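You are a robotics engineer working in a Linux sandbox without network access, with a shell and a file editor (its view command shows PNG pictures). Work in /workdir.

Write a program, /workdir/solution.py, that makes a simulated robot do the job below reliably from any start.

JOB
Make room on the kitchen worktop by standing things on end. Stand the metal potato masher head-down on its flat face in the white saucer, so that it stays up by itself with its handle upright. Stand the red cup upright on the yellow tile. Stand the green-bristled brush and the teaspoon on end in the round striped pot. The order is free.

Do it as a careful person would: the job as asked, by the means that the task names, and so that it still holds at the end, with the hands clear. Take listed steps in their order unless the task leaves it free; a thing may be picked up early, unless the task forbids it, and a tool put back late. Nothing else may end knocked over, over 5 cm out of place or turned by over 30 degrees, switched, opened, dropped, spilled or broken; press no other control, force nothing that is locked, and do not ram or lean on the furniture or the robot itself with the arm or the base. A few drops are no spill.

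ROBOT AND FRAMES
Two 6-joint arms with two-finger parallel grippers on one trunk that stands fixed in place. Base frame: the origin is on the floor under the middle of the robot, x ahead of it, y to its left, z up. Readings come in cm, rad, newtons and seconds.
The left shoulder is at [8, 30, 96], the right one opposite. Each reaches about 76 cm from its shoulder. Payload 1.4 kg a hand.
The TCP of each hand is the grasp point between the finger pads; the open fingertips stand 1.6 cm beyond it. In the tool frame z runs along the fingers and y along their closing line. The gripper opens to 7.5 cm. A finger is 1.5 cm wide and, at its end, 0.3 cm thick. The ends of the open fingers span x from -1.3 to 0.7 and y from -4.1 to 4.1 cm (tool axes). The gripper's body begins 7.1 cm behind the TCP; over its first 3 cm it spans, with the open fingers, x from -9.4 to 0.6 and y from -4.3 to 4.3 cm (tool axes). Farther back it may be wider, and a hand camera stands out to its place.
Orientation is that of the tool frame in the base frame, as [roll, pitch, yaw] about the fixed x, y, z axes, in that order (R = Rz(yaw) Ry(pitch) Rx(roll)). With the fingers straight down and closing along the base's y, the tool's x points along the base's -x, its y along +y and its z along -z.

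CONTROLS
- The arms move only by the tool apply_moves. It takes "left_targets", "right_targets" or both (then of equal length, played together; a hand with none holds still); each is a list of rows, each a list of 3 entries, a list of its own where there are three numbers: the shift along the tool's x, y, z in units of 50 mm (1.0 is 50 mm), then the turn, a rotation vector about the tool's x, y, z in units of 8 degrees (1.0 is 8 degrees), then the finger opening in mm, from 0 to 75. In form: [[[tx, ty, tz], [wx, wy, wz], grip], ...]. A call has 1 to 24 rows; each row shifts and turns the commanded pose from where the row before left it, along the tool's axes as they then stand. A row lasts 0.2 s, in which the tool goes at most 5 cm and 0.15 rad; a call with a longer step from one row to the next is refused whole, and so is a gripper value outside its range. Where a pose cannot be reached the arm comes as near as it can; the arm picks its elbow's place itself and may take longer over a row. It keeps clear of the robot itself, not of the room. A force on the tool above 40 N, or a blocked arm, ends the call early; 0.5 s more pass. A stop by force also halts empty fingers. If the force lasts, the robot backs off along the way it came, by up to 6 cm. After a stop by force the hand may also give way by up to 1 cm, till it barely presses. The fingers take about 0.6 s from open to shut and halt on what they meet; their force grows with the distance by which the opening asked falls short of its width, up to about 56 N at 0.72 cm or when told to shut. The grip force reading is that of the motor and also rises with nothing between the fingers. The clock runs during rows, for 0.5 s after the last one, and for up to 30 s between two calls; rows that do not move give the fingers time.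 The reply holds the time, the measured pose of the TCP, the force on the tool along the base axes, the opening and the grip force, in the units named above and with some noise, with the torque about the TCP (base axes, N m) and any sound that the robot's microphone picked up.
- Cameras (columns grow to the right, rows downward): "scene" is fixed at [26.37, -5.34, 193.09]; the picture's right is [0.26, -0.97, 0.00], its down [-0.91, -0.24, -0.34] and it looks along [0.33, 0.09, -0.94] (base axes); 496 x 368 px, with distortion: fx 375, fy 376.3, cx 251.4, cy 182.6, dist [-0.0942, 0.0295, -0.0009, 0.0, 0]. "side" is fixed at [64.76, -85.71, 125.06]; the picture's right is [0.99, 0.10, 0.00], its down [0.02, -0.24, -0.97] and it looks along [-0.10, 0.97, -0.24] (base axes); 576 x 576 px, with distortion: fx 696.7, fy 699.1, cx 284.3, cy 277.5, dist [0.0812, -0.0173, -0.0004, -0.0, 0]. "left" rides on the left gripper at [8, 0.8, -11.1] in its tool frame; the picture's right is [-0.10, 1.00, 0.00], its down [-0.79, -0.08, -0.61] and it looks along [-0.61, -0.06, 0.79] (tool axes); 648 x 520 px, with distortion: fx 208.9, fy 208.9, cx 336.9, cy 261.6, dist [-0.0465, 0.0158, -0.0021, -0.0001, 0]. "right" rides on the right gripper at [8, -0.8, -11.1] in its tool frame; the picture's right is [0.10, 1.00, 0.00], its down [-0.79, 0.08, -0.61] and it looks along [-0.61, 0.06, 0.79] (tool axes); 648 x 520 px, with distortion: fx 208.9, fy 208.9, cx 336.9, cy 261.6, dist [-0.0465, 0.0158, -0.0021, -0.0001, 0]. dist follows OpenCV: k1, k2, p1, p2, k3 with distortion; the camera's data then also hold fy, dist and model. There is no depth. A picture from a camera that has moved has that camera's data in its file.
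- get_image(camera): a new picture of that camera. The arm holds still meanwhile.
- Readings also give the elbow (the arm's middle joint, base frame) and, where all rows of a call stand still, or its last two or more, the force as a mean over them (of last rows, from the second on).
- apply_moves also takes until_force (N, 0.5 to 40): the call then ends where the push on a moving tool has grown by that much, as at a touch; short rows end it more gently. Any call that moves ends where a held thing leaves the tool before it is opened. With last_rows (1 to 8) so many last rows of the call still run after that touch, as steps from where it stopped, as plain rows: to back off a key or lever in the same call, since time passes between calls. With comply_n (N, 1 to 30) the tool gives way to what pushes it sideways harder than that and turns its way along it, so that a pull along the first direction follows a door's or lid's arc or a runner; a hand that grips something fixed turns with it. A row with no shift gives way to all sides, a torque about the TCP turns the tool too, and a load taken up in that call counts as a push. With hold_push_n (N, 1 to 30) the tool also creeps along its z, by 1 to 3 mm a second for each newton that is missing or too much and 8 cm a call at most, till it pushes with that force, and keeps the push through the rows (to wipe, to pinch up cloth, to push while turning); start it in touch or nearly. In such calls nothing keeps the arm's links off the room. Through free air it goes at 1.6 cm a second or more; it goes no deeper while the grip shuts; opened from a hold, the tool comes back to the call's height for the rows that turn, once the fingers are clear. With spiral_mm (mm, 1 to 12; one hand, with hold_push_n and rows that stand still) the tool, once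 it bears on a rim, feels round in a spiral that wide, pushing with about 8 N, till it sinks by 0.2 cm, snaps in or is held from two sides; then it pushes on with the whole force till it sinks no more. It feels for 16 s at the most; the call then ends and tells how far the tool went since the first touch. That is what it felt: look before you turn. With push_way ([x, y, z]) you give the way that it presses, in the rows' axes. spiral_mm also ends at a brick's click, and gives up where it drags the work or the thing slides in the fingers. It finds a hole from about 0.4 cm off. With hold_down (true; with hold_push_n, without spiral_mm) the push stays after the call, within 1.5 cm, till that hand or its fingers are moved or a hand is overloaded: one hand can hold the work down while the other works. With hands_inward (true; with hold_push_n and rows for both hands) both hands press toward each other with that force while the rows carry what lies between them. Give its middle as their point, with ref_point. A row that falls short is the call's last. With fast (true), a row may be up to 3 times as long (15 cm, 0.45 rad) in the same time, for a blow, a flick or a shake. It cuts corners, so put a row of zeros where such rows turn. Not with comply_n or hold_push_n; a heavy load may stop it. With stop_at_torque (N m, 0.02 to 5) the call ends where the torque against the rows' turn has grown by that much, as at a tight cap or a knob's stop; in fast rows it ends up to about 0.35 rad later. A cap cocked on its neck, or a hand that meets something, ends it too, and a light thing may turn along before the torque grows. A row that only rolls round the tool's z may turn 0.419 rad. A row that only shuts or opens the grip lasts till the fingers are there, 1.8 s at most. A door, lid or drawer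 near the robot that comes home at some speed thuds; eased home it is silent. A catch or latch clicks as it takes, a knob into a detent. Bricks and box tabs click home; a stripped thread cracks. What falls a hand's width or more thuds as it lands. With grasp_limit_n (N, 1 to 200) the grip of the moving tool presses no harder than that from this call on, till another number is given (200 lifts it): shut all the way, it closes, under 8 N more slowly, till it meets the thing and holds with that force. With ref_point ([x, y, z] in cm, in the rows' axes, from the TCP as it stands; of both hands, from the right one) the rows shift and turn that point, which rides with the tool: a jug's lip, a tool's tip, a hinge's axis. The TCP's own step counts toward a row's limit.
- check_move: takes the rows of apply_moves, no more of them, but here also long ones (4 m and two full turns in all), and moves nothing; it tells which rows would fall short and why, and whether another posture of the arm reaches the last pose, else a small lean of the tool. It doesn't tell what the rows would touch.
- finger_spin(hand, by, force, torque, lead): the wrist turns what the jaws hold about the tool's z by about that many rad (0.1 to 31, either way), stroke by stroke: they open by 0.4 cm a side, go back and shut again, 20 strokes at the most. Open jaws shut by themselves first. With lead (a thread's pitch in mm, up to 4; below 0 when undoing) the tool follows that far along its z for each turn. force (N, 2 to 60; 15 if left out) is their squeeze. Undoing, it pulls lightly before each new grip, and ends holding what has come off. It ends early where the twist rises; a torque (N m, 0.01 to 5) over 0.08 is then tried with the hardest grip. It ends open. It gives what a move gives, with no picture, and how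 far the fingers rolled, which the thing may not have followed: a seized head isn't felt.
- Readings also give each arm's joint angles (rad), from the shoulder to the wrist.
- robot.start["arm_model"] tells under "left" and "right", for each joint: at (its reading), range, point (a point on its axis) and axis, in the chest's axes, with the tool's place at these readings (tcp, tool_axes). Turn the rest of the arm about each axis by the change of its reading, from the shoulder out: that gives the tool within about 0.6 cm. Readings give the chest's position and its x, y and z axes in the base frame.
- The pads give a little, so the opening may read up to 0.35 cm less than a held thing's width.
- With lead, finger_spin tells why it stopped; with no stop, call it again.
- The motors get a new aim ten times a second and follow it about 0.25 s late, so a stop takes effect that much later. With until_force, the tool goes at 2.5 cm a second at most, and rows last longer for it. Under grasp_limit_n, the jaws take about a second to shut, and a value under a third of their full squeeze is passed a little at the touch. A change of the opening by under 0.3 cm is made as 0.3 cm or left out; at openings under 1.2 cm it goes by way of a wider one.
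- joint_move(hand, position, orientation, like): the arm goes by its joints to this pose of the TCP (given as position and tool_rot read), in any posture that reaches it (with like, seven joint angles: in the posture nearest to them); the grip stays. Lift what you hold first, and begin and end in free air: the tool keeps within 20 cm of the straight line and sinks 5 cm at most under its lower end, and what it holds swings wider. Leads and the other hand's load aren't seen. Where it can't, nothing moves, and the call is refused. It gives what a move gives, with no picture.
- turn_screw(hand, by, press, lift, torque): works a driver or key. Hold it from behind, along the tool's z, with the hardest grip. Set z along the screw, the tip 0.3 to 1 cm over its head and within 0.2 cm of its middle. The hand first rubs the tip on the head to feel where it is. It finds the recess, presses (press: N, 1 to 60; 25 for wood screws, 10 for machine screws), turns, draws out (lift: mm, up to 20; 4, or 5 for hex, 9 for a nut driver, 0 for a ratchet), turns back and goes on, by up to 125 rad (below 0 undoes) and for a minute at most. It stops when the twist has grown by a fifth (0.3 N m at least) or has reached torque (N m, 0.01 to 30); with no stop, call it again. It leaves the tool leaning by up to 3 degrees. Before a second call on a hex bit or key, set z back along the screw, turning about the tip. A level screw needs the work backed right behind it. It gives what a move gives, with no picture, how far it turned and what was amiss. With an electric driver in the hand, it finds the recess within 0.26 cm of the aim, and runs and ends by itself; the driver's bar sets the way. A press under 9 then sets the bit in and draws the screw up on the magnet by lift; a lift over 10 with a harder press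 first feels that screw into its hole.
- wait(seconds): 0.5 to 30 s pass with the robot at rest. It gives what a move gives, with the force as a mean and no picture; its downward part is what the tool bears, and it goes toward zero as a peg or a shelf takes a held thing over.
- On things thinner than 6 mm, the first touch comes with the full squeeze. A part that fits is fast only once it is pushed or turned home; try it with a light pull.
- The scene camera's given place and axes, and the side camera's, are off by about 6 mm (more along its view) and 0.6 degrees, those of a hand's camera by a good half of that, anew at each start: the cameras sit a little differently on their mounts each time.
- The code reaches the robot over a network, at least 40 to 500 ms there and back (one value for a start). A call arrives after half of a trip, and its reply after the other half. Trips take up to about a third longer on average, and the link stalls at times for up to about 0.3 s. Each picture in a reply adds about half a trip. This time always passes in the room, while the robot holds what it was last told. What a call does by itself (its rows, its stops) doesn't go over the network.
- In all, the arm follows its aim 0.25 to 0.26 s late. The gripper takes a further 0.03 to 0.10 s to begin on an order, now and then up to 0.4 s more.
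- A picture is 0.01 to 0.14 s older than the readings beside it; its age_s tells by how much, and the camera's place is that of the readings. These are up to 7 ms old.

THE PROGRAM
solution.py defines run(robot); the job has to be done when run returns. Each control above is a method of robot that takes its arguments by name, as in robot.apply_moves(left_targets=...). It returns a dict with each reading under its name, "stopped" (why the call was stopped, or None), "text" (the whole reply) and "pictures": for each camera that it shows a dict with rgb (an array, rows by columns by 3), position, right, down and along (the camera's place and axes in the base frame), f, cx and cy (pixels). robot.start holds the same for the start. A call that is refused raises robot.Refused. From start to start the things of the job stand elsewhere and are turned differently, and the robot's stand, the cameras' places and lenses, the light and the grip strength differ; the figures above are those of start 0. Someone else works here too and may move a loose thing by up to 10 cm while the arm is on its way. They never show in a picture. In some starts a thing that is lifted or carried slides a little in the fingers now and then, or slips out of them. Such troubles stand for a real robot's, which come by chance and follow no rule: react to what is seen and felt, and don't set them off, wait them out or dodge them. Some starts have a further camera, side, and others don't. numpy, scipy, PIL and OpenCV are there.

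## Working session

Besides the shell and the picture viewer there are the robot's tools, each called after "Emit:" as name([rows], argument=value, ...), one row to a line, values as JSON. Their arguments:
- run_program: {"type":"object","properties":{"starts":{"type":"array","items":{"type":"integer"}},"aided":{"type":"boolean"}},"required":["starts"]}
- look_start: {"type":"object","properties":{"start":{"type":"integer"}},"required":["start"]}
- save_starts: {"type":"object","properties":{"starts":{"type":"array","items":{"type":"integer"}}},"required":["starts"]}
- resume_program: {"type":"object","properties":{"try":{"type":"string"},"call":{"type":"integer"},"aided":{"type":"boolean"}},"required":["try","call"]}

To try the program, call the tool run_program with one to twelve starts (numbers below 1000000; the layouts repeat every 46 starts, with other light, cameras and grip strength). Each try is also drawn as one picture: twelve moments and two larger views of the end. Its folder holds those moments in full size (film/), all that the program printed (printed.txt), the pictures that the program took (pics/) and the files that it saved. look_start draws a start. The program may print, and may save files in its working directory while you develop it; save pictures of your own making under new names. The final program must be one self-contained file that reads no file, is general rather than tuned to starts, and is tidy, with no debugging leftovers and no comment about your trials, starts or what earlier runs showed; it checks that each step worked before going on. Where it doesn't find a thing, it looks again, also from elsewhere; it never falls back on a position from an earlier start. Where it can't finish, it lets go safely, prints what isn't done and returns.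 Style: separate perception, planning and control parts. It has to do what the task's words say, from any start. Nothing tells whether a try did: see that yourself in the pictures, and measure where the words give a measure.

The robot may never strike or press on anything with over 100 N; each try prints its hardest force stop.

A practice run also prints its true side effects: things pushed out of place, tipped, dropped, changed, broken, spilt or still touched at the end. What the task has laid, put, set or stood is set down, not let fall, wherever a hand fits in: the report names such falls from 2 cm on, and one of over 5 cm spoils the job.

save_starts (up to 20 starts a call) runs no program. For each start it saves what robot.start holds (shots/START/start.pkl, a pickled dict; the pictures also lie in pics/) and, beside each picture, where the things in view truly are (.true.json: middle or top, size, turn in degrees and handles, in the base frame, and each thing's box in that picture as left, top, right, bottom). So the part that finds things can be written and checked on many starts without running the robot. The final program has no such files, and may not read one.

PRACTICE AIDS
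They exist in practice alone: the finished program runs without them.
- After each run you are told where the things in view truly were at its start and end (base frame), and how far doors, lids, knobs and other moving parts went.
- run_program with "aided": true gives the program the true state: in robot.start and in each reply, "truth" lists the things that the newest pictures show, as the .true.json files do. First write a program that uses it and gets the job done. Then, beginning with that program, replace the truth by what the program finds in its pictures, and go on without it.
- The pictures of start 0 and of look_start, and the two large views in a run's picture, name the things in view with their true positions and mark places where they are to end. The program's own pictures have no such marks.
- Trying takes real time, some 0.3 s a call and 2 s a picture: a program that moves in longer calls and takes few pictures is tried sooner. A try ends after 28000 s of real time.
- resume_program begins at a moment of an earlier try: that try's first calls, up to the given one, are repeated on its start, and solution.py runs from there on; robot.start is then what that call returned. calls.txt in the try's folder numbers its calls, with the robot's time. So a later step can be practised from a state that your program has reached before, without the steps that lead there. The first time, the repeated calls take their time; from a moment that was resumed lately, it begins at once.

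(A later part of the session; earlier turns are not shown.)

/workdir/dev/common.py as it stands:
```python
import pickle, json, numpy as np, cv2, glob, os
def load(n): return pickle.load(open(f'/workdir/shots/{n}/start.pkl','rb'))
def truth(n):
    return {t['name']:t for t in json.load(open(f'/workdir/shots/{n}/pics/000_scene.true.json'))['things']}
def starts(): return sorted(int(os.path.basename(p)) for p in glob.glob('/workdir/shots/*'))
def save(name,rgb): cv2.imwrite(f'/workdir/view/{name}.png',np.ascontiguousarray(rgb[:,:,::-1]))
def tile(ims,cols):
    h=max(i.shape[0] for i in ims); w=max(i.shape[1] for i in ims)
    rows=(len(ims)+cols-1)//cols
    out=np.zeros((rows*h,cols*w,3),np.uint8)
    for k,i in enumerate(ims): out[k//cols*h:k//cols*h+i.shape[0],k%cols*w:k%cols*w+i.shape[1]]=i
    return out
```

```bash
cd /workdir/dev; python3 -c "
from common import *
names=['potato masher','dishwasher tablet saucer','coffee cup','tile trivet','pastry brush','striped pot','teaspoon']
for n in range(40,60):
    t=truth(n); s=load(n)
    print(n,'S' if 'side' in s['pictures'] else '-', ' | '.join((f\"{k.split()[-1][:5]} {t[k]['centre'][0]:.1f},{t[k]['centre'][1]:.1f},{t[k]['centre'][2]:.1f} y{t[k]['yaw']:.0f} \" if k in t else k+' ??') for k in names), t['hob front left knob']['centre'] if 'hob front left knob' in t else None)
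for n in range(0,60,2):
    s=load(n);t=truth(n)
    print(n,[ (c,p['position'],p['along'].round(2),p['f'],p['rgb'].shape[:2]) for c,p in s['pictures'].items() if c in('scene','side')], s['pictures']['left']['f'],s['pictures']['left']['rgb'].shape[:2])
print({k:set(tuple(truth(n)[k]['size']) for n in range(60)) for k in names})
print({(tuple(load(n)['left_position']),tuple(load(n)['chest position'])) for n in range(0,60,6)})
save('scenes',tile([load(n)['pictures']['scene']['rgb'] for n in range(12)],4))
save('sides',tile([cv2.resize(load(n)['pictures']['side']['rgb'],None,fx=.8,fy=.8,interpolation=cv2.INTER_AREA) for n in range(12)],4))
"
```

```text
40 S mashe 57.0,-2.8,104.5 y0  | sauce 70.0,18.0,91.8 y-90  | cup 49.5,-26.3,94.0 y134  | trive 65.6,-20.2,91.6 y177  | brush 49.2,11.7,91.6 y-82  | pot 42.8,-6.6,96.9 y-90  | teasp 32.8,14.1,91.7 y82  [45.3, 34.6, 93.0]
41 S mashe 62.0,2.2,104.5 y0  | sauce 75.0,23.0,91.8 y-90  | cup 50.4,-28.7,94.0 y176  | trive 70.3,-12.0,91.6 y-172  | brush 52.4,22.9,91.6 y143  | pot 47.8,-1.6,96.9 y-90  | teasp 38.8,25.8,91.7 y-98  [50.3, 39.6, 93.0]
42 S mashe 62.0,2.2,104.5 y0  | sauce 75.0,23.0,91.8 y-90  | cup 65.0,-18.1,94.0 y80  | trive 61.0,-5.0,91.6 y-90  | brush 47.5,23.2,91.6 y2  | pot 47.8,-1.6,96.9 y-90  | teasp 45.8,12.6,91.7 y-42  [50.3, 39.6, 93.0]
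43 S mashe 62.0,2.2,104.5 y0  | sauce 75.0,23.0,91.8 y-90  | cup 40.9,-24.5,94.0 y-144  | trive 67.3,-7.9,91.6 y-157  | brush 58.7,20.1,91.6 y-115  | pot 47.8,-1.6,96.9 y-90  | teasp 43.7,22.1,91.7 y-33  [50.3, 39.6, 93.0]
44 S mashe 62.0,-7.8,104.5 y0  | sauce 75.0,13.0,91.8 y-90  | cup 50.7,-32.7,94.0 y-116  | trive 73.9,-7.6,91.6 y93  | brush 58.8,5.8,91.6 y-51  | pot 47.8,-11.6,96.9 y-90  | teasp 42.6,17.0,91.7 y-56  [50.3, 29.6, 93.0]
45 S mashe 62.0,2.2,104.5 y0  | sauce 75.0,23.0,91.8 y-90  | cup 48.8,-22.4,94.0 y108  | trive 69.7,-15.5,91.6 y29  | brush 51.0,17.0,91.6 y-90  | pot 47.8,-1.6,96.9 y-90  | teasp 42.6,17.4,91.7 y59  [50.3, 39.6, 93.0]
46 S mashe 62.0,-7.8,104.5 y0  | sauce 75.0,13.0,91.8 y-90  | cup 43.4,-25.0,94.0 y106  | trive 71.6,-21.7,91.6 y136  | brush 48.6,17.7,91.6 y10  | pot 47.8,-11.6,96.9 y-90  | teasp 50.7,5.2,91.7 y171  [50.3, 29.6, 93.0]
47 S mashe 62.0,7.2,104.5 y0  | sauce 75.0,28.0,91.8 y-90  | cup 53.2,-15.6,94.0 y-173  | trive 74.1,6.0,91.6 y87  | brush 51.0,22.0,91.6 y-90  | pot 47.8,3.4,96.9 y-90  | teasp 44.6,22.0,91.7 y82  [50.3, 44.6, 93.0]
48 S mashe 62.0,2.2,104.5 y0  | sauce 75.0,23.0,91.8 y-90  | cup 55.5,-22.8,94.0 y91  | trive 70.3,-13.4,91.6 y144  | brush 50.9,29.6,91.6 y13  | pot 47.8,-1.6,96.9 y-90  | teasp 53.8,12.2,91.7 y-27  [50.3, 39.6, 93.0]
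49 S mashe 62.0,2.2,104.5 y0  | sauce 75.0,23.0,91.8 y-90  | cup 56.1,-23.5,94.0 y-77  | trive 70.1,-15.4,91.6 y-102  | brush 47.7,28.9,91.6 y-8  | pot 47.8,-1.6,96.9 y-90  | teasp 46.7,15.5,91.7 y-116  [50.3, 39.6, 93.0]
50 S mashe 62.0,-2.8,104.5 y0  | sauce 75.0,18.0,91.8 y-90  | cup 53.1,-29.0,94.0 y-67  | trive 68.0,-17.6,91.6 y95  | brush 55.0,13.2,91.6 y-113  | pot 47.8,-6.6,96.9 y-90  | teasp 43.1,12.7,91.7 y-75  [50.3, 34.6, 93.0]
51 S mashe 62.0,2.2,104.5 y0  | sauce 75.0,23.0,91.8 y-90  | cup 44.7,-24.6,94.0 y143  | trive 67.0,-9.8,91.6 y54  | brush 56.5,20.6,91.6 y102  | pot 47.8,-1.6,96.9 y-90  | teasp 42.5,28.1,91.7 y-89  [50.3, 39.6, 93.0]
52 S mashe 62.0,2.2,104.5 y0  | sauce 75.0,23.0,91.8 y-90  | cup 58.3,-22.7,94.0 y-71  | trive 66.6,-9.5,91.6 y-93  | brush 57.5,17.3,91.6 y62  | pot 47.8,-1.6,96.9 y-90  | teasp 41.2,15.5,91.7 y33  [50.3, 39.6, 93.0]
53 S mashe 62.0,-2.8,104.5 y0  | sauce 75.0,18.0,91.8 y-90  | cup 49.1,-20.7,94.0 y-116  | trive 66.5,-15.3,91.6 y43  | brush 59.4,12.4,91.6 y-70  | pot 47.8,-6.6,96.9 y-90  | teasp 45.6,6.6,91.7 y-146  [50.3, 34.6, 93.0]
54 S mashe 62.0,2.2,104.5 y0  | sauce 75.0,23.0,91.8 y-90  | cup 52.7,-23.4,94.0 y87  | trive 65.6,-12.3,91.6 y30  | brush 53.5,19.9,91.6 y102  | pot 47.8,-1.6,96.9 y-90  | teasp 38.8,23.1,91.7 y-102  [50.3, 39.6, 93.0]
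55 S mashe 62.0,2.2,104.5 y0  | sauce 75.0,23.0,91.8 y-90  | cup 50.3,-20.1,94.0 y-87  | trive 65.2,-9.6,91.6 y161  | brush 61.0,21.1,91.6 y110  | pot 47.8,-1.6,96.9 y-90  | teasp 40.3,17.4,91.7 y80  [50.3, 39.6, 93.0]
56 S mashe 62.0,2.2,104.5 y0  | sauce 75.0,23.0,91.8 y-90  | cup 59.4,-28.2,94.0 y-81  | trive 68.1,-12.4,91.6 y8  | brush 53.3,18.7,91.6 y113  | pot 47.8,-1.6,96.9 y-90  | teasp 42.8,21.3,91.7 y106  [50.3, 39.6, 93.0]
57 S mashe 62.0,2.2,104.5 y0  | sauce 75.0,23.0,91.8 y-90  | cup 53.7,-22.5,94.0 y-149  | trive 67.3,-11.9,91.6 y103  | brush 48.4,24.1,91.6 y5  | pot 47.8,-1.6,96.9 y-90  | teasp 45.1,13.3,91.7 y140  [50.3, 39.6, 93.0]
58 S mashe 57.0,-2.8,104.5 y0  | sauce 70.0,18.0,91.8 y-90  | cup 46.6,-21.9,94.0 y93  | trive 61.7,-22.2,91.6 y61  | brush 47.9,19.9,91.6 y-22  | pot 42.8,-6.6,96.9 y-90  | teasp 33.3,15.8,91.7 y78  [45.3, 34.6, 93.0]
59 S mashe 62.0,2.2,104.5 y0  | sauce 75.0,23.0,91.8 y-90  | cup 44.3,-21.7,94.0 y21  | trive 63.6,-9.7,91.6 y-36  | brush 55.8,20.8,91.6 y-115  | pot 47.8,-1.6,96.9 y-90  | teasp 44.5,23.2,91.7 y-87  [50.3, 39.6, 93.0]
0 [('scene', array([ 26.37,  -5.34, 193.09]), array([ 0.33,  0.09, -0.94]), 375.0, (368, 496)), ('side', array([ 64.76, -85.71, 125.06]), array([-0.1 ,  0.97, -0.24]), 696.7, (576, 576))] 208.9 (520, 648)
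2 [('scene', array([ 20.46,   5.67, 192.8 ]), array([ 0.41, -0.01, -0.91]), 440.4, (368, 496)), ('side', array([ 63.86,  83.43, 145.58]), array([-0.1 , -0.87, -0.48]), 739.8, (576, 576))] 208.9 (520, 648)
4 [('scene', array([ 33.91,  14.7 , 194.32]), array([ 0.24, -0.05, -0.97]), 296.4, (368, 496)), ('side', array([ 84.97,  73.24, 136.89]), array([-0.42, -0.82, -0.39]), 634.3, (576, 576))] 208.9 (520, 648)
6 [('scene', array([ 32.53,   5.18, 193.99]), array([ 0.17, -0.  , -0.99]), 302.4, (368, 496)), ('side', array([ 59.47, -80.21, 139.28]), array([-0.1 ,  0.91, -0.4 ]), 744.0, (576, 576))] 208.9 (520, 648)
8 [('scene', array([ 46.54,  -5.94, 195.5 ]), array([ 0.04,  0.27, -0.96]), 262.5, (368, 496)), ('side', array([ 53.47, -82.51, 131.6 ]), array([-0.06,  0.95, -0.29]), 696.7, (576, 576))] 208.9 (520, 648)
10 [('scene', array([ 29.78,  -6.64, 194.33]), array([ 0.31,  0.16, -0.94]), 370.3, (368, 496)), ('side', array([ 46.7 ,  83.19, 126.77]), array([ 0.01, -0.97, -0.25]), 465.4, (576, 576))] 208.9 (520, 648)
12 [('scene', array([  8.21,  -1.84, 191.89]), array([ 0.34, -0.08, -0.94]), 318.3, (368, 496)), ('side', array([ 71.9 ,  68.78, 142.28]), array([-0.28, -0.83, -0.48]), 659.2, (576, 576))] 208.9 (520, 648)
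14 [('scene', array([ 31.2 , -21.31, 191.09]), array([ 0.2 ,  0.39, -0.9 ]), 381.8, (368, 496)), ('side', array([ 60.28,  79.86, 140.76]), array([-0.06, -0.9 , -0.44]), 679.2, (576, 576))] 208.9 (520, 648)
16 [('scene', array([ 24.71,  -0.3 , 197.7 ]), array([ 0.19, -0.08, -0.98]), 332.2, (368, 496)), ('side', array([ 78.4 ,  72.9 , 134.71]), array([-0.43, -0.82, -0.37]), 578.5, (576, 576))] 208.9 (520, 648)
18 [('scene', array([ 45.53,  29.02, 190.65]), array([ 0.06, -0.29, -0.95]), 396.5, (368, 496)), ('side', array([ 85.2 ,  73.98, 131.37]), array([-0.41, -0.85, -0.34]), 645.3, (576, 576))] 208.9 (520, 648)
20 [('scene', array([  8.42, -11.68, 195.03]), array([ 0.44,  0.19, -0.88]), 408.1, (368, 496)), ('side', array([ 71.9 ,  71.73, 142.95]), array([-0.39, -0.78, -0.48]), 493.2, (576, 576))] 208.9 (520, 648)
22 [('scene', array([ 19.84,  16.69, 226.3 ]), array([ 0.19, -0.08, -0.98]), 452.6, (368, 496)), ('side', array([ 84.85,  75.64, 126.51]), array([-0.36, -0.9 , -0.26]), 633.2, (576, 576))] 208.9 (520, 648)
24 [('scene', array([ 35.71,  11.97, 196.14]), array([ 0.09, -0.02, -1.  ]), 332.2, (368, 496)), ('side', array([ 69.04,  85.69, 125.98]), array([-0.18, -0.95, -0.24]), 641.0, (576, 576))] 208.9 (520, 648)
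26 [('scene', array([ 14.73, -15.58, 198.26]), array([ 0.29,  0.34, -0.89]), 371.9, (368, 496)), ('side', array([ 61.05,  84.61, 132.96]), array([-0.23, -0.9 , -0.37]), 493.9, (576, 576))] 208.9 (520, 648)
28 [('scene', array([ 47.92,   8.93, 197.14]), array([-0.04, -0.07, -1.  ]), 344.7, (368, 496)), ('side', array([ 74.54,  76.38, 141.51]), array([-0.3 , -0.85, -0.44]), 605.2, (576, 576))] 208.9 (520, 648)
30 [('scene', array([ 31.85,   7.46, 194.07]), array([ 0.16, -0.  , -0.99]), 291.0, (368, 496)), ('side', array([ 77.09,  75.33, 140.27]), array([-0.34, -0.82, -0.46]), 590.5, (576, 576))] 208.9 (520, 648)
32 [('scene', array([ 43.18,  16.28, 200.76]), array([ 0.02, -0.08, -1.  ]), 288.9, (368, 496)), ('side', array([ 56.4 ,  82.46, 135.9 ]), array([-0.16, -0.9 , -0.41]), 484.5, (576, 576))] 208.9 (520, 648)
34 [('scene', array([ 21.11,   2.55, 199.48]), array([ 0.24, -0.04, -0.97]), 305.4, (368, 496)), ('side', array([ 66.57, -88.59, 143.66]), array([-0.22,  0.9 , -0.38]), 718.9, (576, 576))] 208.9 (520, 648)
36 [('scene', array([ 35.44, -26.74, 189.61]), array([ 0.09,  0.38, -0.92]), 339.3, (368, 496)), ('side', array([ 51.74, -79.64, 138.09]), array([-0.05,  0.92, -0.38]), 692.4, (576, 576))] 208.9 (520, 648)
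38 [('scene', array([ 31.53, -34.23, 196.87]), array([ 0.14,  0.34, -0.93]), 351.1, (368, 496)), ('side', array([ 76.12, -87.9 , 139.47]), array([-0.27,  0.89, -0.36]), 677.1, (576, 576))] 208.9 (520, 648)
40 [('scene', array([ 25.83,  -2.67, 197.45]), array([ 0.11, -0.02, -0.99]), 300.6, (368, 496)), ('side', array([ 39.83, -88.11, 146.35]), array([ 0.04,  0.9 , -0.44]), 654.6, (576, 576))] 208.9 (520, 648)
42 [('scene', array([ 34.54,   6.94, 194.52]), array([ 0.2 , -0.04, -0.98]), 344.0, (368, 496)), ('side', array([ 65.86,  80.78, 138.62]), array([-0.17, -0.89, -0.42]), 621.9, (576, 576))] 208.9 (520, 648)
44 [('scene', array([ 18.95,   4.18, 193.05]), array([ 0.31, -0.08, -0.95]), 348.5, (368, 496)), ('side', array([ 46.43, -89.28, 137.39]), array([ 0.05,  0.93, -0.37]), 708.5, (576, 576))] 208.9 (520, 648)
46 [('scene', array([ 37.74, -20.59, 193.61]), array([ 0.11,  0.26, -0.96]), 374.3, (368, 496)), ('side', array([ 78.65, -78.76, 138.8 ]), array([-0.25,  0.85, -0.46]), 738.9, (576, 576))] 208.9 (520, 648)
48 [('scene', array([ 19.13,   9.48, 191.91]), array([ 0.37, -0.08, -0.93]), 404.9, (368, 496)), ('side', array([ 43.07, -85.61, 127.22]), array([ 0.16,  0.96, -0.22]), 739.6, (576, 576))] 208.9 (520, 648)
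50 [('scene', array([ 47.53,  11.34, 196.5 ]), array([ 0.09, -0.04, -1.  ]), 310.4, (368, 496)), ('side', array([ 85.74, -81.08, 126.41]), array([-0.33,  0.91, -0.24]), 785.1, (576, 576))] 208.9 (520, 648)
52 [('scene', array([ 35.56,   0.3 , 194.54]), array([ 0.16,  0.02, -0.99]), 306.7, (368, 496)), ('side', array([ 63.23,  80.24, 137.96]), array([-0.1 , -0.91, -0.41]), 681.5, (576, 576))] 208.9 (520, 648)
54 [('scene', array([ 20.71,  16.05, 190.05]), array([ 0.26, -0.08, -0.96]), 303.6, (368, 496)), ('side', array([ 63.1 ,  82.15, 130.63]), array([-0.13, -0.94, -0.31]), 596.9, (576, 576))] 208.9 (520, 648)
56 [('scene', array([ 36.05, -18.08, 194.07]), array([ 0.1 ,  0.3 , -0.95]), 335.1, (368, 496)), ('side', array([ 58.33,  83.15, 123.02]), array([ 0.  , -0.98, -0.19]), 676.8, (576, 576))] 208.9 (520, 648)
58 [('scene', array([ 28.6 , -15.95, 197.66]), array([ 0.16,  0.27, -0.95]), 381.1, (368, 496)), ('side', array([ 49.35, -93.75, 129.31]), array([ 0.02,  0.97, -0.25]), 785.1, (576, 576))] 208.9 (520, 648)
{'potato masher': {(6.6, 3.5, 27.0)}, 'dishwasher tablet saucer': {(13.0, 13.0, 1.6)}, 'coffee cup': {(10.3, 6.4, 6.0)}, 'tile trivet': {(10.5, 10.5, 1.2)}, 'pastry brush': {(20.6, 3.6, 1.1)}, 'striped pot': {(12.6, 12.0, 11.8)}, 'teaspoon': {(14.0, 2.9, 1.4)}}
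{((30.51, 29.74, 88.4), (0.0, 0.0, 95.99)), ((30.62, 29.87, 88.55), (0.01, 0.01, 95.99)), ((30.67, 30.03, 88.96), (0.01, 0.01, 96.0)), ((30.59, 30.21, 103.33), (-0.01, 0.01, 96.0)), ((30.61, 30.16, 88.52), (0.01, 0.0, 96.0)), ((30.28, 30.01, 89.08), (-0.01, -0.01, 96.0)), ((30.65, 30.07, 88.46), (0.0, -0.01, 95.99)), ((30.78, 29.74, 88.49), (0.01, -0.01, 96.0)), ((30.6, 30.22, 88.52), (-0.01, 0.03, 96.0)), ((30.55, 29.94, 88.5), (-0.03, 0.02, 96.0))}
```

View /workdir/view/scenes.png

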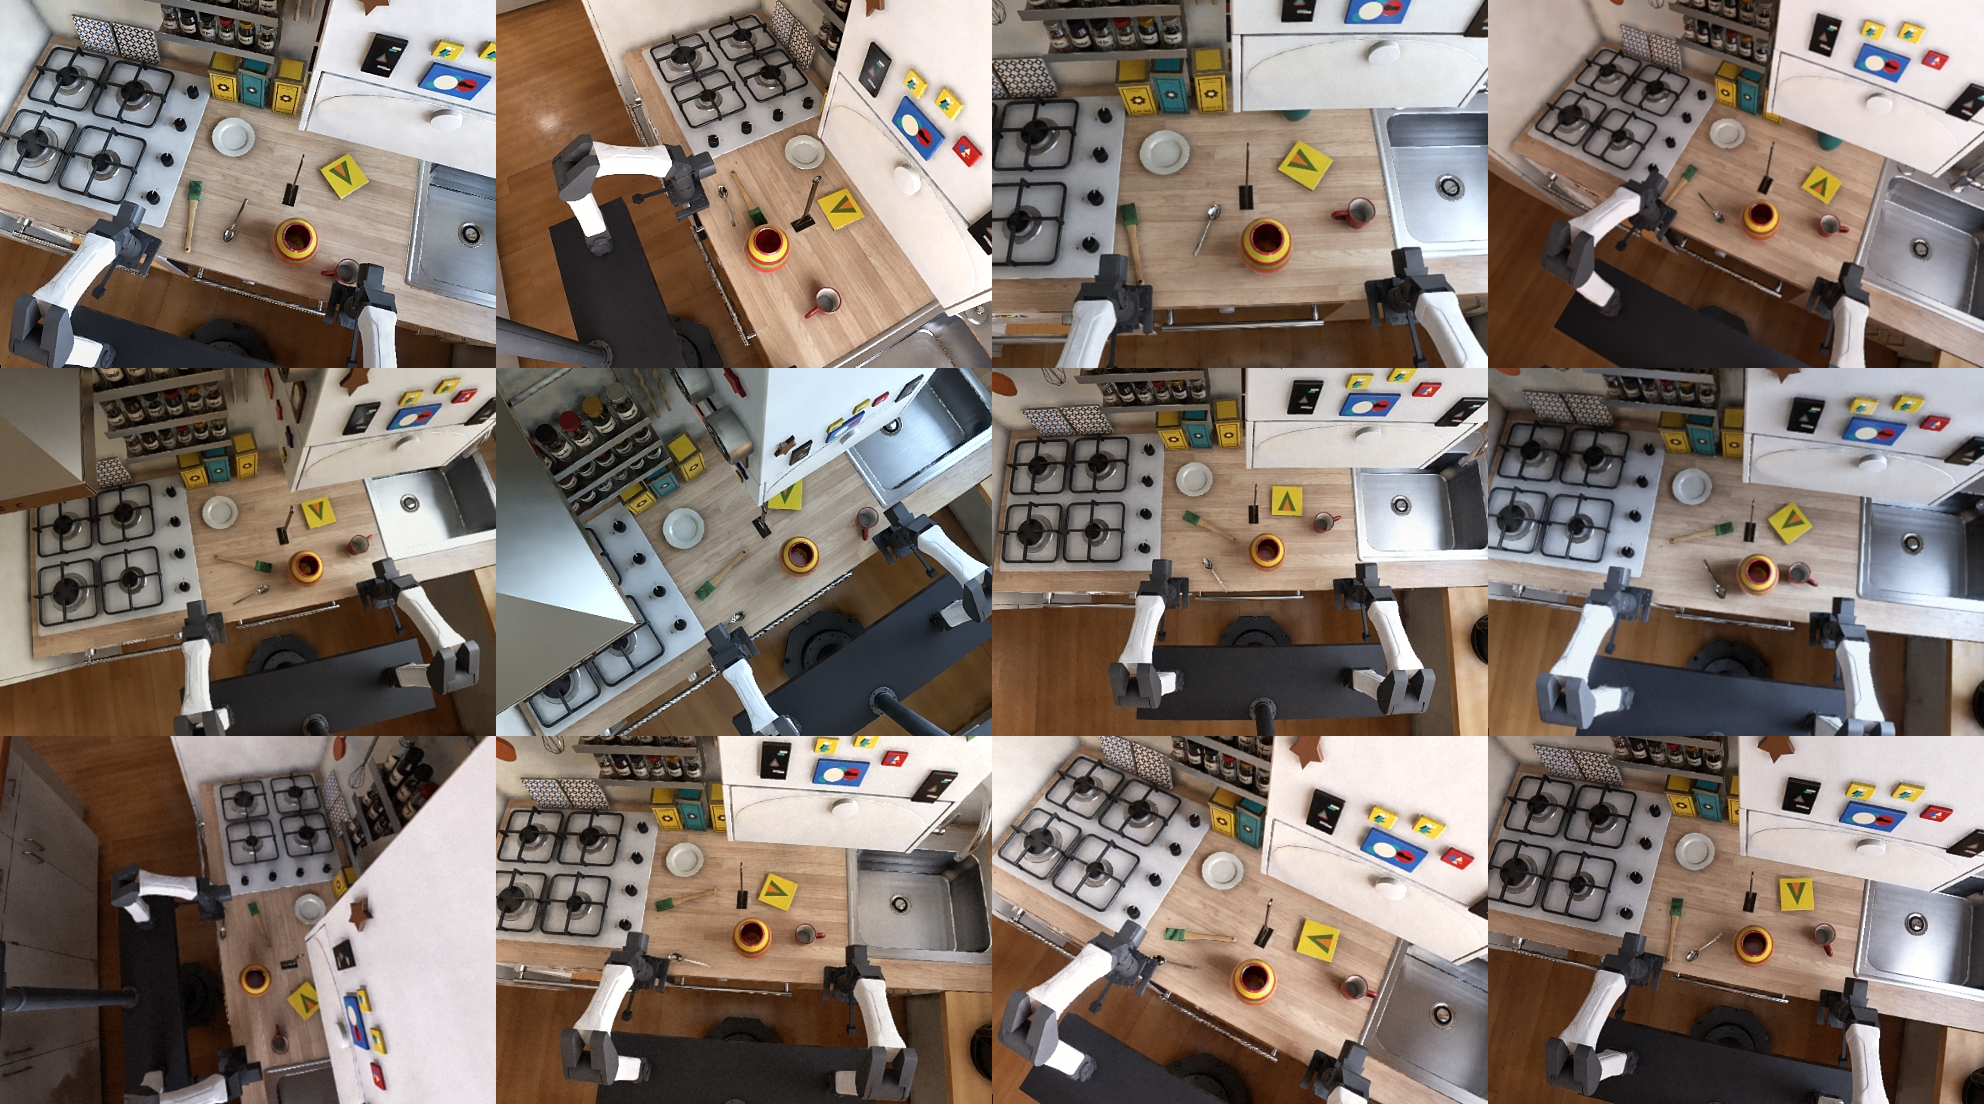

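View /workdir/view/sides.png

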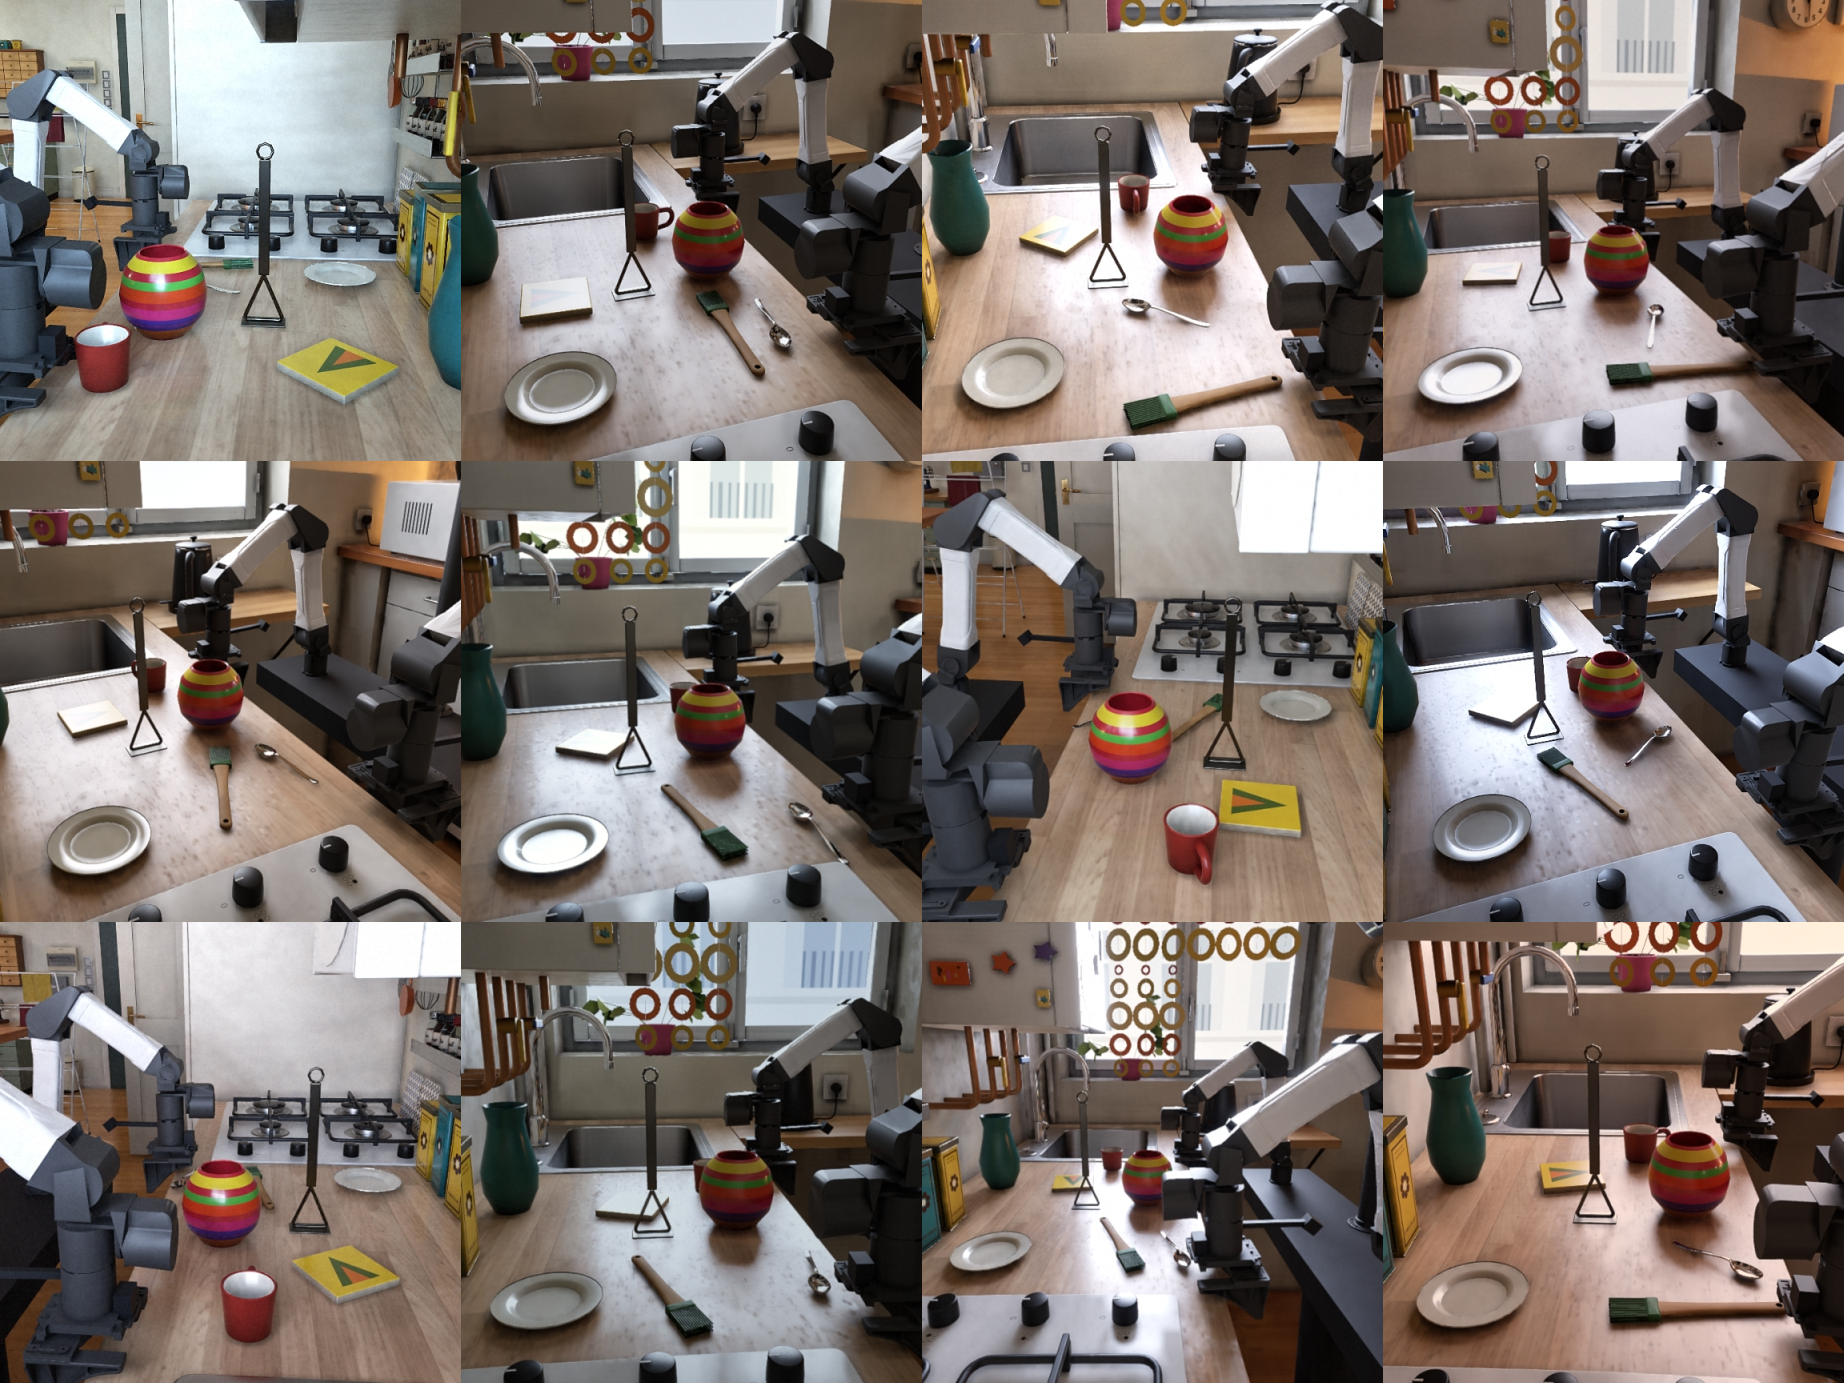

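```bash
cd /workdir/dev; python3 -c "
from common import *
a=load(10)['pictures']['side']['rgb'][200:460,280:576]
b=load(0)['pictures']['side']['rgb'][160:420,130:426]
c=load(6)['pictures']['side']['rgb'][130:390,60:356]
d=load(2)['pictures']['side']['rgb'][110:370,180:476]
save('z',tile([cv2.resize(i,None,fx=2.6,fy=2.6,interpolation=cv2.INTER_CUBIC) for i in (a,b,c,d)],2))
for n in range(46):
    s=load(n); print(n,s['left_position'][2],s['right_position'][2],end=' | ')
"
```

```text
0 88.55 88.44 | 1 88.53 88.48 | 2 88.43 88.45 | 3 88.49 88.45 | 4 88.76 88.45 | 5 88.58 88.45 | 6 88.52 88.46 | 7 88.5 88.44 | 8 88.51 88.44 | 9 88.54 88.49 | 10 88.55 88.43 | 11 88.48 88.44 | 12 103.33 103.45 | 13 88.58 88.51 | 14 88.47 88.41 | 15 103.31 103.45 | 16 103.34 103.5 | 17 88.5 88.44 | 18 89.08 88.41 | 19 88.48 88.45 | 20 103.35 103.43 | 21 103.32 103.43 | 22 88.54 88.41 | 23 88.48 88.47 | 24 88.46 88.43 | 25 88.42 88.45 | 26 103.32 103.46 | 27 103.28 103.46 | 28 88.49 88.45 | 29 88.62 88.5 | 30 88.49 88.44 | 31 88.52 88.42 | 32 103.32 103.48 | 33 88.8 88.71 | 34 103.23 103.36 | 35 103.3 103.48 | 36 88.5 88.48 | 37 103.3 103.49 | 38 88.77 88.47 | 39 88.47 88.42 | 40 102.85 103.34 | 41 88.4 88.42 | 42 88.96 88.71 | 43 88.64 88.41 | 44 88.43 88.44 | 45 88.55 88.46 | 
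```

View /workdir/view/z.png

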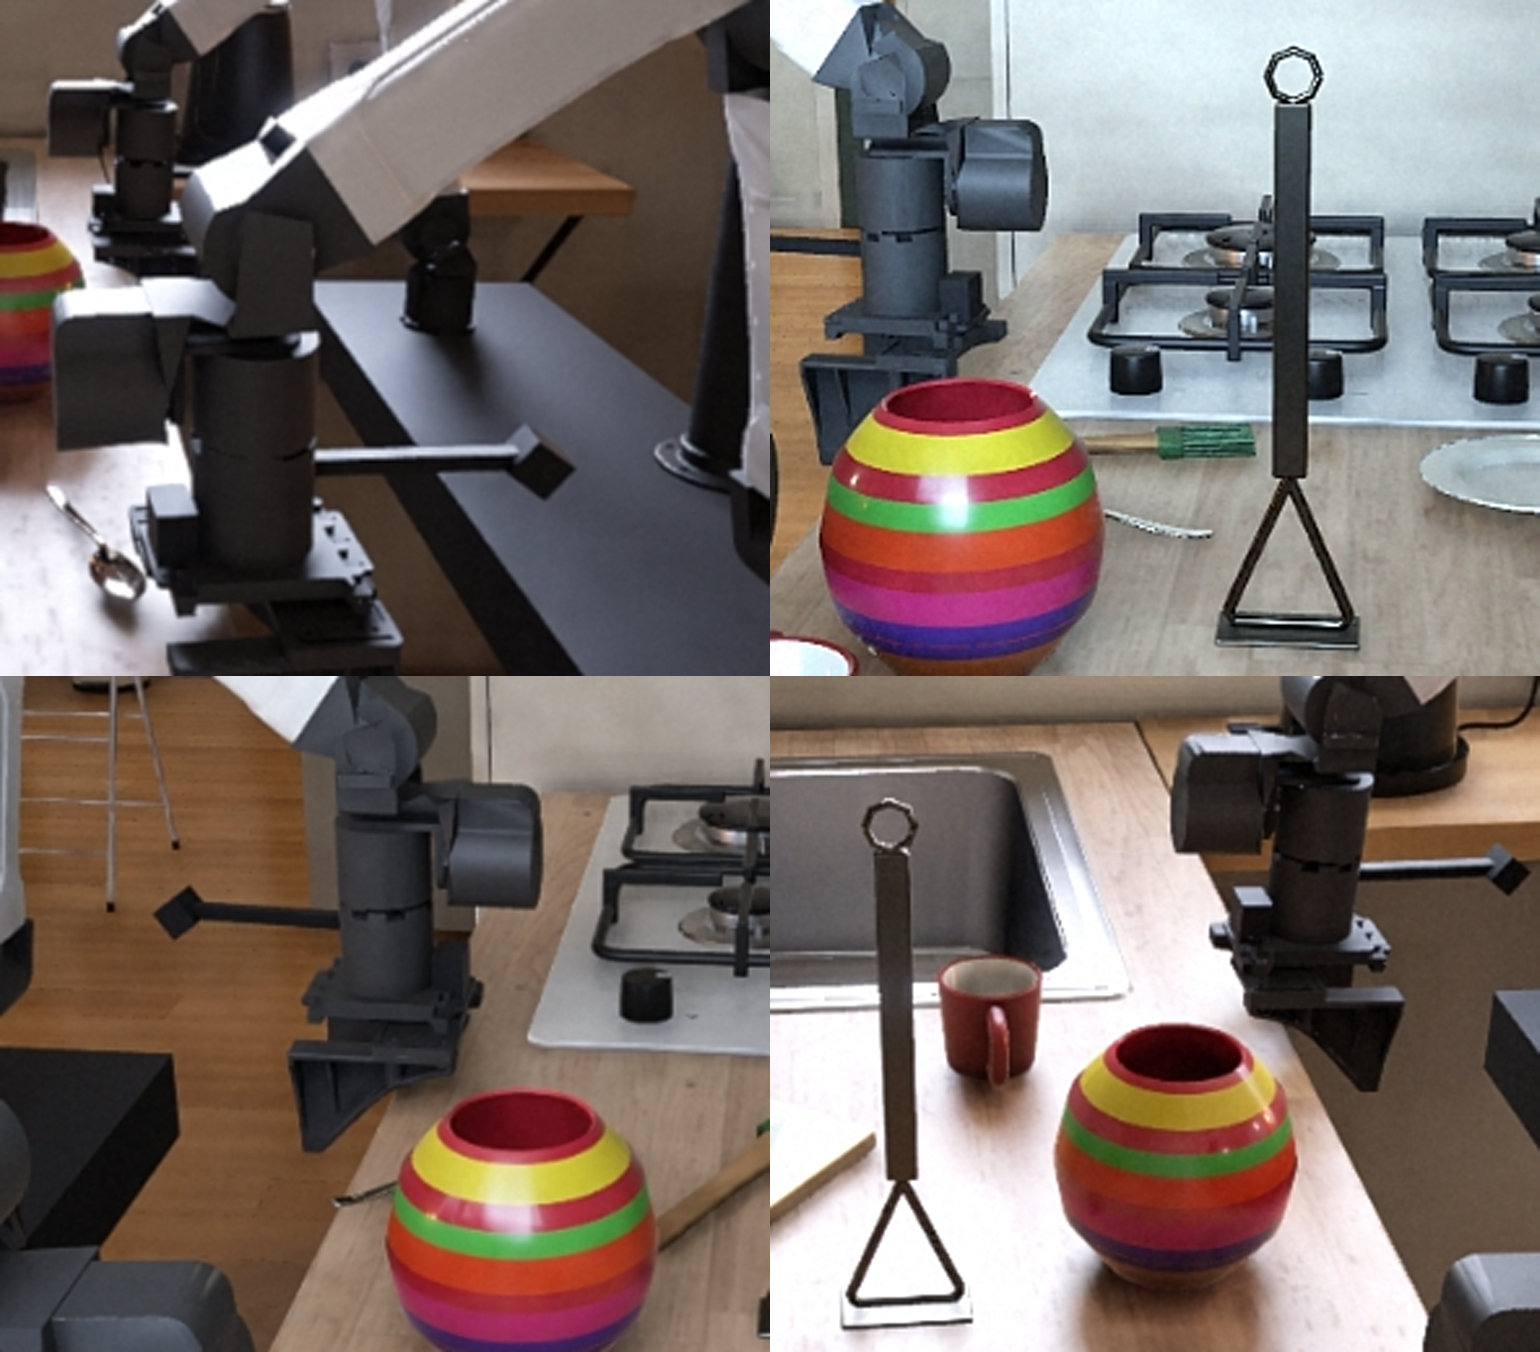

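```bash
cd /workdir/dev; cat > kin0.py <<'E'
import numpy as np
from scipy.spatial.transform import Rotation as Rot
def rot(v): return Rot.from_rotvec(v).as_matrix()
def rotvec(R): return Rot.from_matrix(R).as_rotvec()
def Rx(a): return rot([a,0,0])
def Ry(a): return rot([0,a,0])
def Rz(a): return rot([0,0,a])
def rpy(e): return Rot.from_euler('xyz',e).as_matrix()
def hand_rot(heading,tilt,roll=0.):
    "heading: way the fingers lean to; tilt from straight down; roll about tool z"
    return Rz(heading)@Ry(np.pi-tilt)@Rz(roll)
L1,LF,AF,LW,LT,OX=26.4,25.22,0.2402,7.4,16.65,4.4
def fk(hand,q,P=None):
    L1,LF,AF,LW,LT,OX=P if P is not None else (26.4,25.22,0.2402,7.4,16.65,4.4)
    s=1 if hand=='left' else -1
    R=Rz(-s*q[0]); p=np.array([6,30*s,96.])+R@[2,0,0]
    p=p+R@Ry(q[1])@[0,0,L1]
    p=p+R@Ry(q[1]+q[3]-AF)@[0,0,LF]
    R=R@Ry(q[1]+q[3]+q[4]); p=p+R@[0,0,LW]
    R=R@Rx(-s*(q[5]-np.pi/2))@Rz(-s*q[6])
    return p+R@[OX,0,LT],R
def ik(hand,p,R):
    s=1 if hand=='left' else -1
    w=p-R@[OX,0,LT]-[6,30*s,96.]
    yaw=np.arctan2(w[1],w[0]); M=Rz(-yaw)@R
    b=-np.arcsin(M[1,2]); pitch=np.arctan2(M[0,2],M[2,2])%(2*np.pi); c=np.arctan2(M[1,0],M[1,1])
    r=np.hypot(w[0],w[1])-2-LW*np.sin(pitch); z=w[2]-LW*np.cos(pitch)
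    k=(r*r+z*z-L1**2-LF**2)/(2*L1*LF)
    if abs(k)>1: return None
    e=np.arccos(k); q1=np.arctan2(r,z)-np.arctan2(LF*np.sin(e),L1+LF*np.cos(e))
    return np.array([-s*yaw,q1,0,e+AF,pitch-q1-e-AF,np.pi/2-s*b,-s*c])
E
cat > explore1.py <<'E'
import pickle
def run(robot):
    log=[]
    st={'r':robot.start}
    cmd={h:(np.array(robot.start[h+'_position']),rpy(robot.start[h+'_tool_rot'])) for h in('left','right')}
    def go(targets,grip=75):
        n=1
        for h,(p,R) in targets.items():
            n=max(n,int(np.ceil(np.linalg.norm(p-cmd[h][0])/3)),int(np.ceil(np.linalg.norm(rotvec(cmd[h][1].T@R))/.12)))
        rows={}
        for h,(p,R) in targets.items():
            p0,R0=cmd[h]; w=rotvec(R0.T@R)/n; rows[h]=[]
            for i in range(n):
                Ri=R0@rot(w*i)
                rows[h].append([list(Ri.T@(p-p0)/n/5),list(w/np.radians(8)),grip])
            cmd[h]=(np.array(p,float),R)
        for i in range(0,n,24):
            r=robot.apply_moves(**{h+'_targets':rows[h][i:i+24] for h in rows})
        st['r']=r
        for h in targets:
            print(h,'err',(np.array(r[h+'_position'])-cmd[h][0]).round(2),np.degrees(rotvec(rpy(r[h+'_tool_rot'])@cmd[h][1].T)).round(1),r[h+'_force'],r['stopped'],r['time'],list(r['pictures']))
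        return r
    def snap(cams):
        for c in cams:
            r=robot.get_image(camera=c); log.append(r)
    d=np.radians
    P=lambda *a:np.array(a,float)
    go({'left':(P(29,30,108),hand_rot(0,0)),'right':(P(29,-30,108),hand_rot(0,0))})
    print(st['r']['text'])
    snap(['scene','left','right'])
    print(log[-1]['text'])
    L=[((36,28,112),-20,0,0),((45,22,112),-20,0,0),((48,22,104),-20,0,0),((48,22,99),-20,0,0),((48,22,99),-20,0,60),((48,22,104),-20,0,-60),((45,22,110),-20,-20,0),((55,22,108),-10,25,0),((60,22,106),-10,45,0),((52,20,110),-35,30,0),((40,20,112),-60,10,0),((36,28,112),-20,0,0)]
    Rr=[((36,-28,112),20,0,0),((45,-22,112),20,0,0),((48,-22,106),20,0,0),((48,-22,103),20,0,0),((48,-22,103),20,0,-60),((48,-22,106),20,0,60),((45,-22,110),20,-20,0),((55,-18,108),20,25,0),((60,-16,106),20,45,0),((52,-16,110),45,30,0),((40,-16,112),60,10,0),((36,-28,112),20,0,0)]
    for a,b in zip(L,Rr):
        t={h:(P(*x[0]),hand_rot(d(x[1]),d(x[2]),d(x[3]))) for h,x in(('left',a),('right',b))}
        print([None if ik(h,*t[h]) is None else ik(h,*t[h]).round(2) for h in t])
        go(t); snap(['left','right'])
    snap(['scene','side'])
    pickle.dump((robot.start,log),open('log.pkl','wb'))
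E
cat kin0.py explore1.py > ../solution.py; python3 -c "
from common import *; from kin0 import *
for n in (0,12,18):
  s=load(n)
  for h in('left','right'):
    p,R=fk(h,s[h+'_joint angles']); print(p-s[h+'_position'],rotvec(R.T@rpy(s[h+'_tool_rot'])).round(3),(ik(h,p,R)-s[h+'_joint angles']).round(3))
"
```

```text
[-0.02834688 -0.00086834 -0.04787352] [-0.    -0.001  0.001] [ 0. -0.  0.  0.  0.  0.  0.]
[ 0.01546143 -0.00884143 -0.01273665] [ 0.     0.002 -0.001] [ 0. -0.  0. -0.  0.  0.  0.]
[ 0.0036126  -0.03637792  0.01653428] [-0.     0.001  0.   ] [-0.  0.  0.  0.  0.  0. -0.]
[-0.04074289 -0.01778611 -0.03326674] [ 0.    -0.001  0.001] [-0. -0.  0.  0.  0.  0. -0.]
[-0.00695276  0.02020654  0.00396519] [-0. -0.  0.] [ 0. -0.  0.  0.  0.  0.  0.]
[-0.01030634  0.01306034 -0.02969577] [-0.001 -0.002 -0.002] [0. 0. 0. 0. 0. 0. 0.]
```

Emit:
run_program(starts=[2], aided=true)

```text
start 2: the program ran to its end; ended at 26 s after 42 calls; force stops 1, the hardest at 40 N; side effects: none; picture: runs/004_start2/film.png
truly, at the start (base frame, cm): potato masher middle [62.0, 2.2, 104.5], turned 0.0 degrees; dishwasher tablet saucer middle [75.0, 23.0, 91.8], turned -90.0 degrees; coffee cup middle [55.5, -22.8, 94.0], turned 91.0 degrees; tile trivet middle [70.3, -13.4, 91.6], turned 144.0 degrees; pastry brush middle [50.9, 29.6, 91.6], turned 13.0 degrees; striped pot middle [47.8, -1.6, 96.9], turned -90.0 degrees; teaspoon middle [53.8, 12.2, 91.7], turned -27.0 degrees; dishwasher start button middle [38.0, -20.1, 77.1], slid to -0.0 (shut 0.0, open 0.2); oven temperature dial middle [34.5, 47.1, 80.6], turned to 0.0 degrees (shut 0.0, open 260.0); dishwasher power button middle [38.0, 13.9, 77.1], slid to -0.0 (shut 0.0, open 0.2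); hob front left knob middle [50.3, 39.6, 93.0], turned to 0.0 degrees (shut 0.0, open 160.0); dishwasher program dial middle [37.1, 7.9, 77.7], turned to 0.0 degrees (shut 0.0, open 240.0); hob back left knob middle [62.3, 39.6, 93.0], turned to 0.0 degrees (shut 0.0, open 160.0)
truly, at the end (base frame, cm): potato masher middle [62.0, 2.2, 104.5], turned 0.0 degrees; dishwasher tablet saucer middle [75.0, 23.0, 91.8], turned -90.0 degrees; coffee cup middle [55.5, -22.8, 94.0], turned 91.0 degrees; tile trivet middle [70.3, -13.4, 91.6], turned 144.0 degrees; pastry brush middle [50.9, 29.6, 91.6], turned 13.0 degrees; striped pot middle [47.8, -1.6, 96.9], turned -90.0 degrees; teaspoon middle [53.8, 12.2, 91.7], turned -27.0 degrees; dishwasher start button middle [38.0, -20.1, 77.1], slid to -0.0 (shut 0.0, open 0.2); dishwasher power button middle [38.0, 13.9, 77.1], slid to -0.0 (shut 0.0, open 0.2); hob front left knob middle [50.3, 39.6, 93.0], turned to 0.0 degrees (shut 0.0, open 160.0); oven temperature dial middle [34.5, 47.1, 80.6], turned to 0.0 degrees (shut 0.0, open 260.0); dishwasher program dial middle [37.1, 7.9, 77.7], turned to 0.0 degrees (shut 0.0, open 240.0); hob back left knob middle [62.3, 39.6, 93.0], turned to 0.0 degrees (shut 0.0, open 160.0)
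truly, parts that move: dishwasher start button slides from 0 (shut) to 2 (open) mm: -0 at the start, -0 to -0 on the way, -0 at the end; oven temperature dial turns from 0 (shut) to 260 (open) degrees: 0 at the start, 0 to 0 on the way, 0 at the end; dishwasher power button slides from 0 (shut) to 2 (open) mm: -0 at the start, -0 to -0 on the way, -0 at the end; hob front left knob turns from 0 (shut) to 160 (open) degrees: 0 at the start, 0 to 0 on the way, 0 at the end; dishwasher program dial turns from 0 (shut) to 240 (open) degrees: 0 at the start, 0 to 0 on the way, 0 at the end; hob back left knob turns from 0 (shut) to 160 (open) degrees: 0 at the start, 0 to 0 on the way, 0 at the end; hob back right knob turns from 0 (shut) to 160 (open) degrees: 0 at the start, 0 to 0 on the way, 0 at the end; hob front right knob turns from 0 (shut) to 160 (open) degrees: 0 at the start, 0 to 0 on the way, 0 at the end
ft err [-11.93   7.19  -8.72] [-0.4 -0.6 19. ] [-4.6, 1.8, -2.5] None 4.4 []
right err [-12.22  -7.4   -8.86] [ -0.1  -0.4 -19.1] [-4.0, -1.3, -3.2] None 4.4 []
[None, None]
left err [-11.84   7.75  -8.23] [-0.5 -1.1 19.1] [-0.4, -1.1, 1.5] None 5.8 []
right err [-12.07  -8.06  -8.41] [ -0.   -1.1 -19.1] [2.4, 1.5, 3.1] None 5.8 []
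[None, None]
left err [-11.87   7.73  -6.38] [-0.5 -0.8 19.1] [-0.3, -0.3, -0.7] stopped in row 2 (left hand): the force on the tool passed its limit at 40 N (the readings are from after the stop); the commanded pose is now the measured one 7.2 []
right err [-12.18  -8.13  -7.52] [ -0.1  -0.7 -19. ] [-0.1, 0.4, -0.8] stopped in row 2 (left hand): the force on the tool passed its limit at 40 N (the readings are from after the stop); the commanded pose is now the measured one 7.2 []
[array([ 0.28,  0.79,  0.  ,  0.68,  1.67,  1.57, -1.12]), None]
left err [-11.82   7.95  -6.55] [-0.5 -0.6 19.6] [1.9, -0.6, 0.2] None 9.8 []
right err [-11.91  -8.3   -7.45] [ -0.   -0.8 -19.5] [5.5, 0.6, 2.7] None 9.8 []
[None, None]
left err [-11.69   7.76  -6.54] [-0.4 -0.8 18.7] [6.2, 0.7, 2.0] None 14.2 []
right err [-11.85  -8.09  -7.46] [ -0.1  -1.  -18.8] [3.7, -0.4, -0.1] None 14.2 []
[None, None]
left err [-10.17   7.55 -10.16] [  3.9 -13.3  55.4] [-3.4, 0.8, -2.2] None 16.1 []
right err [-10.43  -7.85  -9.95] [ -4.  -13.8 -55.6] [-0.4, 0.4, 0.5] None 16.1 []
[None, None]
left err [-14.18  15.59  -8.05] [  3.1 -12.6  54.7] [6.3, -0.6, 2.7] None 18.4 []
right err [-11.16 -17.77  -7.64] [ -3.6 -13.2 -55.1] [2.1, 1.9, 1.3] None 18.4 []
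[array([ 0.14,  0.6 ,  0.  ,  0.88,  0.88,  1.55, -0.02]), array([ 0.24,  0.68,  0.  ,  0.74,  0.94,  1.49, -0.08])]
left err [-16.07  19.74  -6.83] [  3.  -12.5  54.3] [1.3, -0.6, 0.6] None 19.8 []
right err [-11.3  -22.68  -6.18] [ -3.5 -13.4 -55. ] [3.7, 0.9, 1.2] None 19.8 []
[None, None]
left err [-11.7   14.13  -9.12] [  3.6 -12.9  55.5] [-0.2, 1.5, -2.4] None 21.6 []
right err [ -8.63 -16.02  -8.61] [ -4.3 -13.6 -55.7] [2.1, -0.3, -1.6] None 21.6 []
[None, None]
left err [ -6.79   4.22 -11.27] [  3.3 -13.4  55.2] [-4.6, 3.2, -4.2] None 23.5 []
right err [ -3.66  -6.09 -11.01] [ -4.  -14.  -55.3] [-4.3, -3.2, -4.5] None 23.5 []
[array([ 0.1 ,  0.6 ,  0.  ,  0.4 ,  2.14,  1.57, -0.25]), array([ 0.1 ,  0.6 ,  0.  ,  0.4 ,  2.14,  1.57, -0.25])]
left err [-11.24  -2.75 -12.31] [  3.5 -13.5  54.4] [3.2, -2.2, 1.7] None 25.5 []
right err [-11.31   2.41 -12.34] [ -3.7 -14.3 -54.5] [0.2, -0.3, -0.1] None 25.5 []
```

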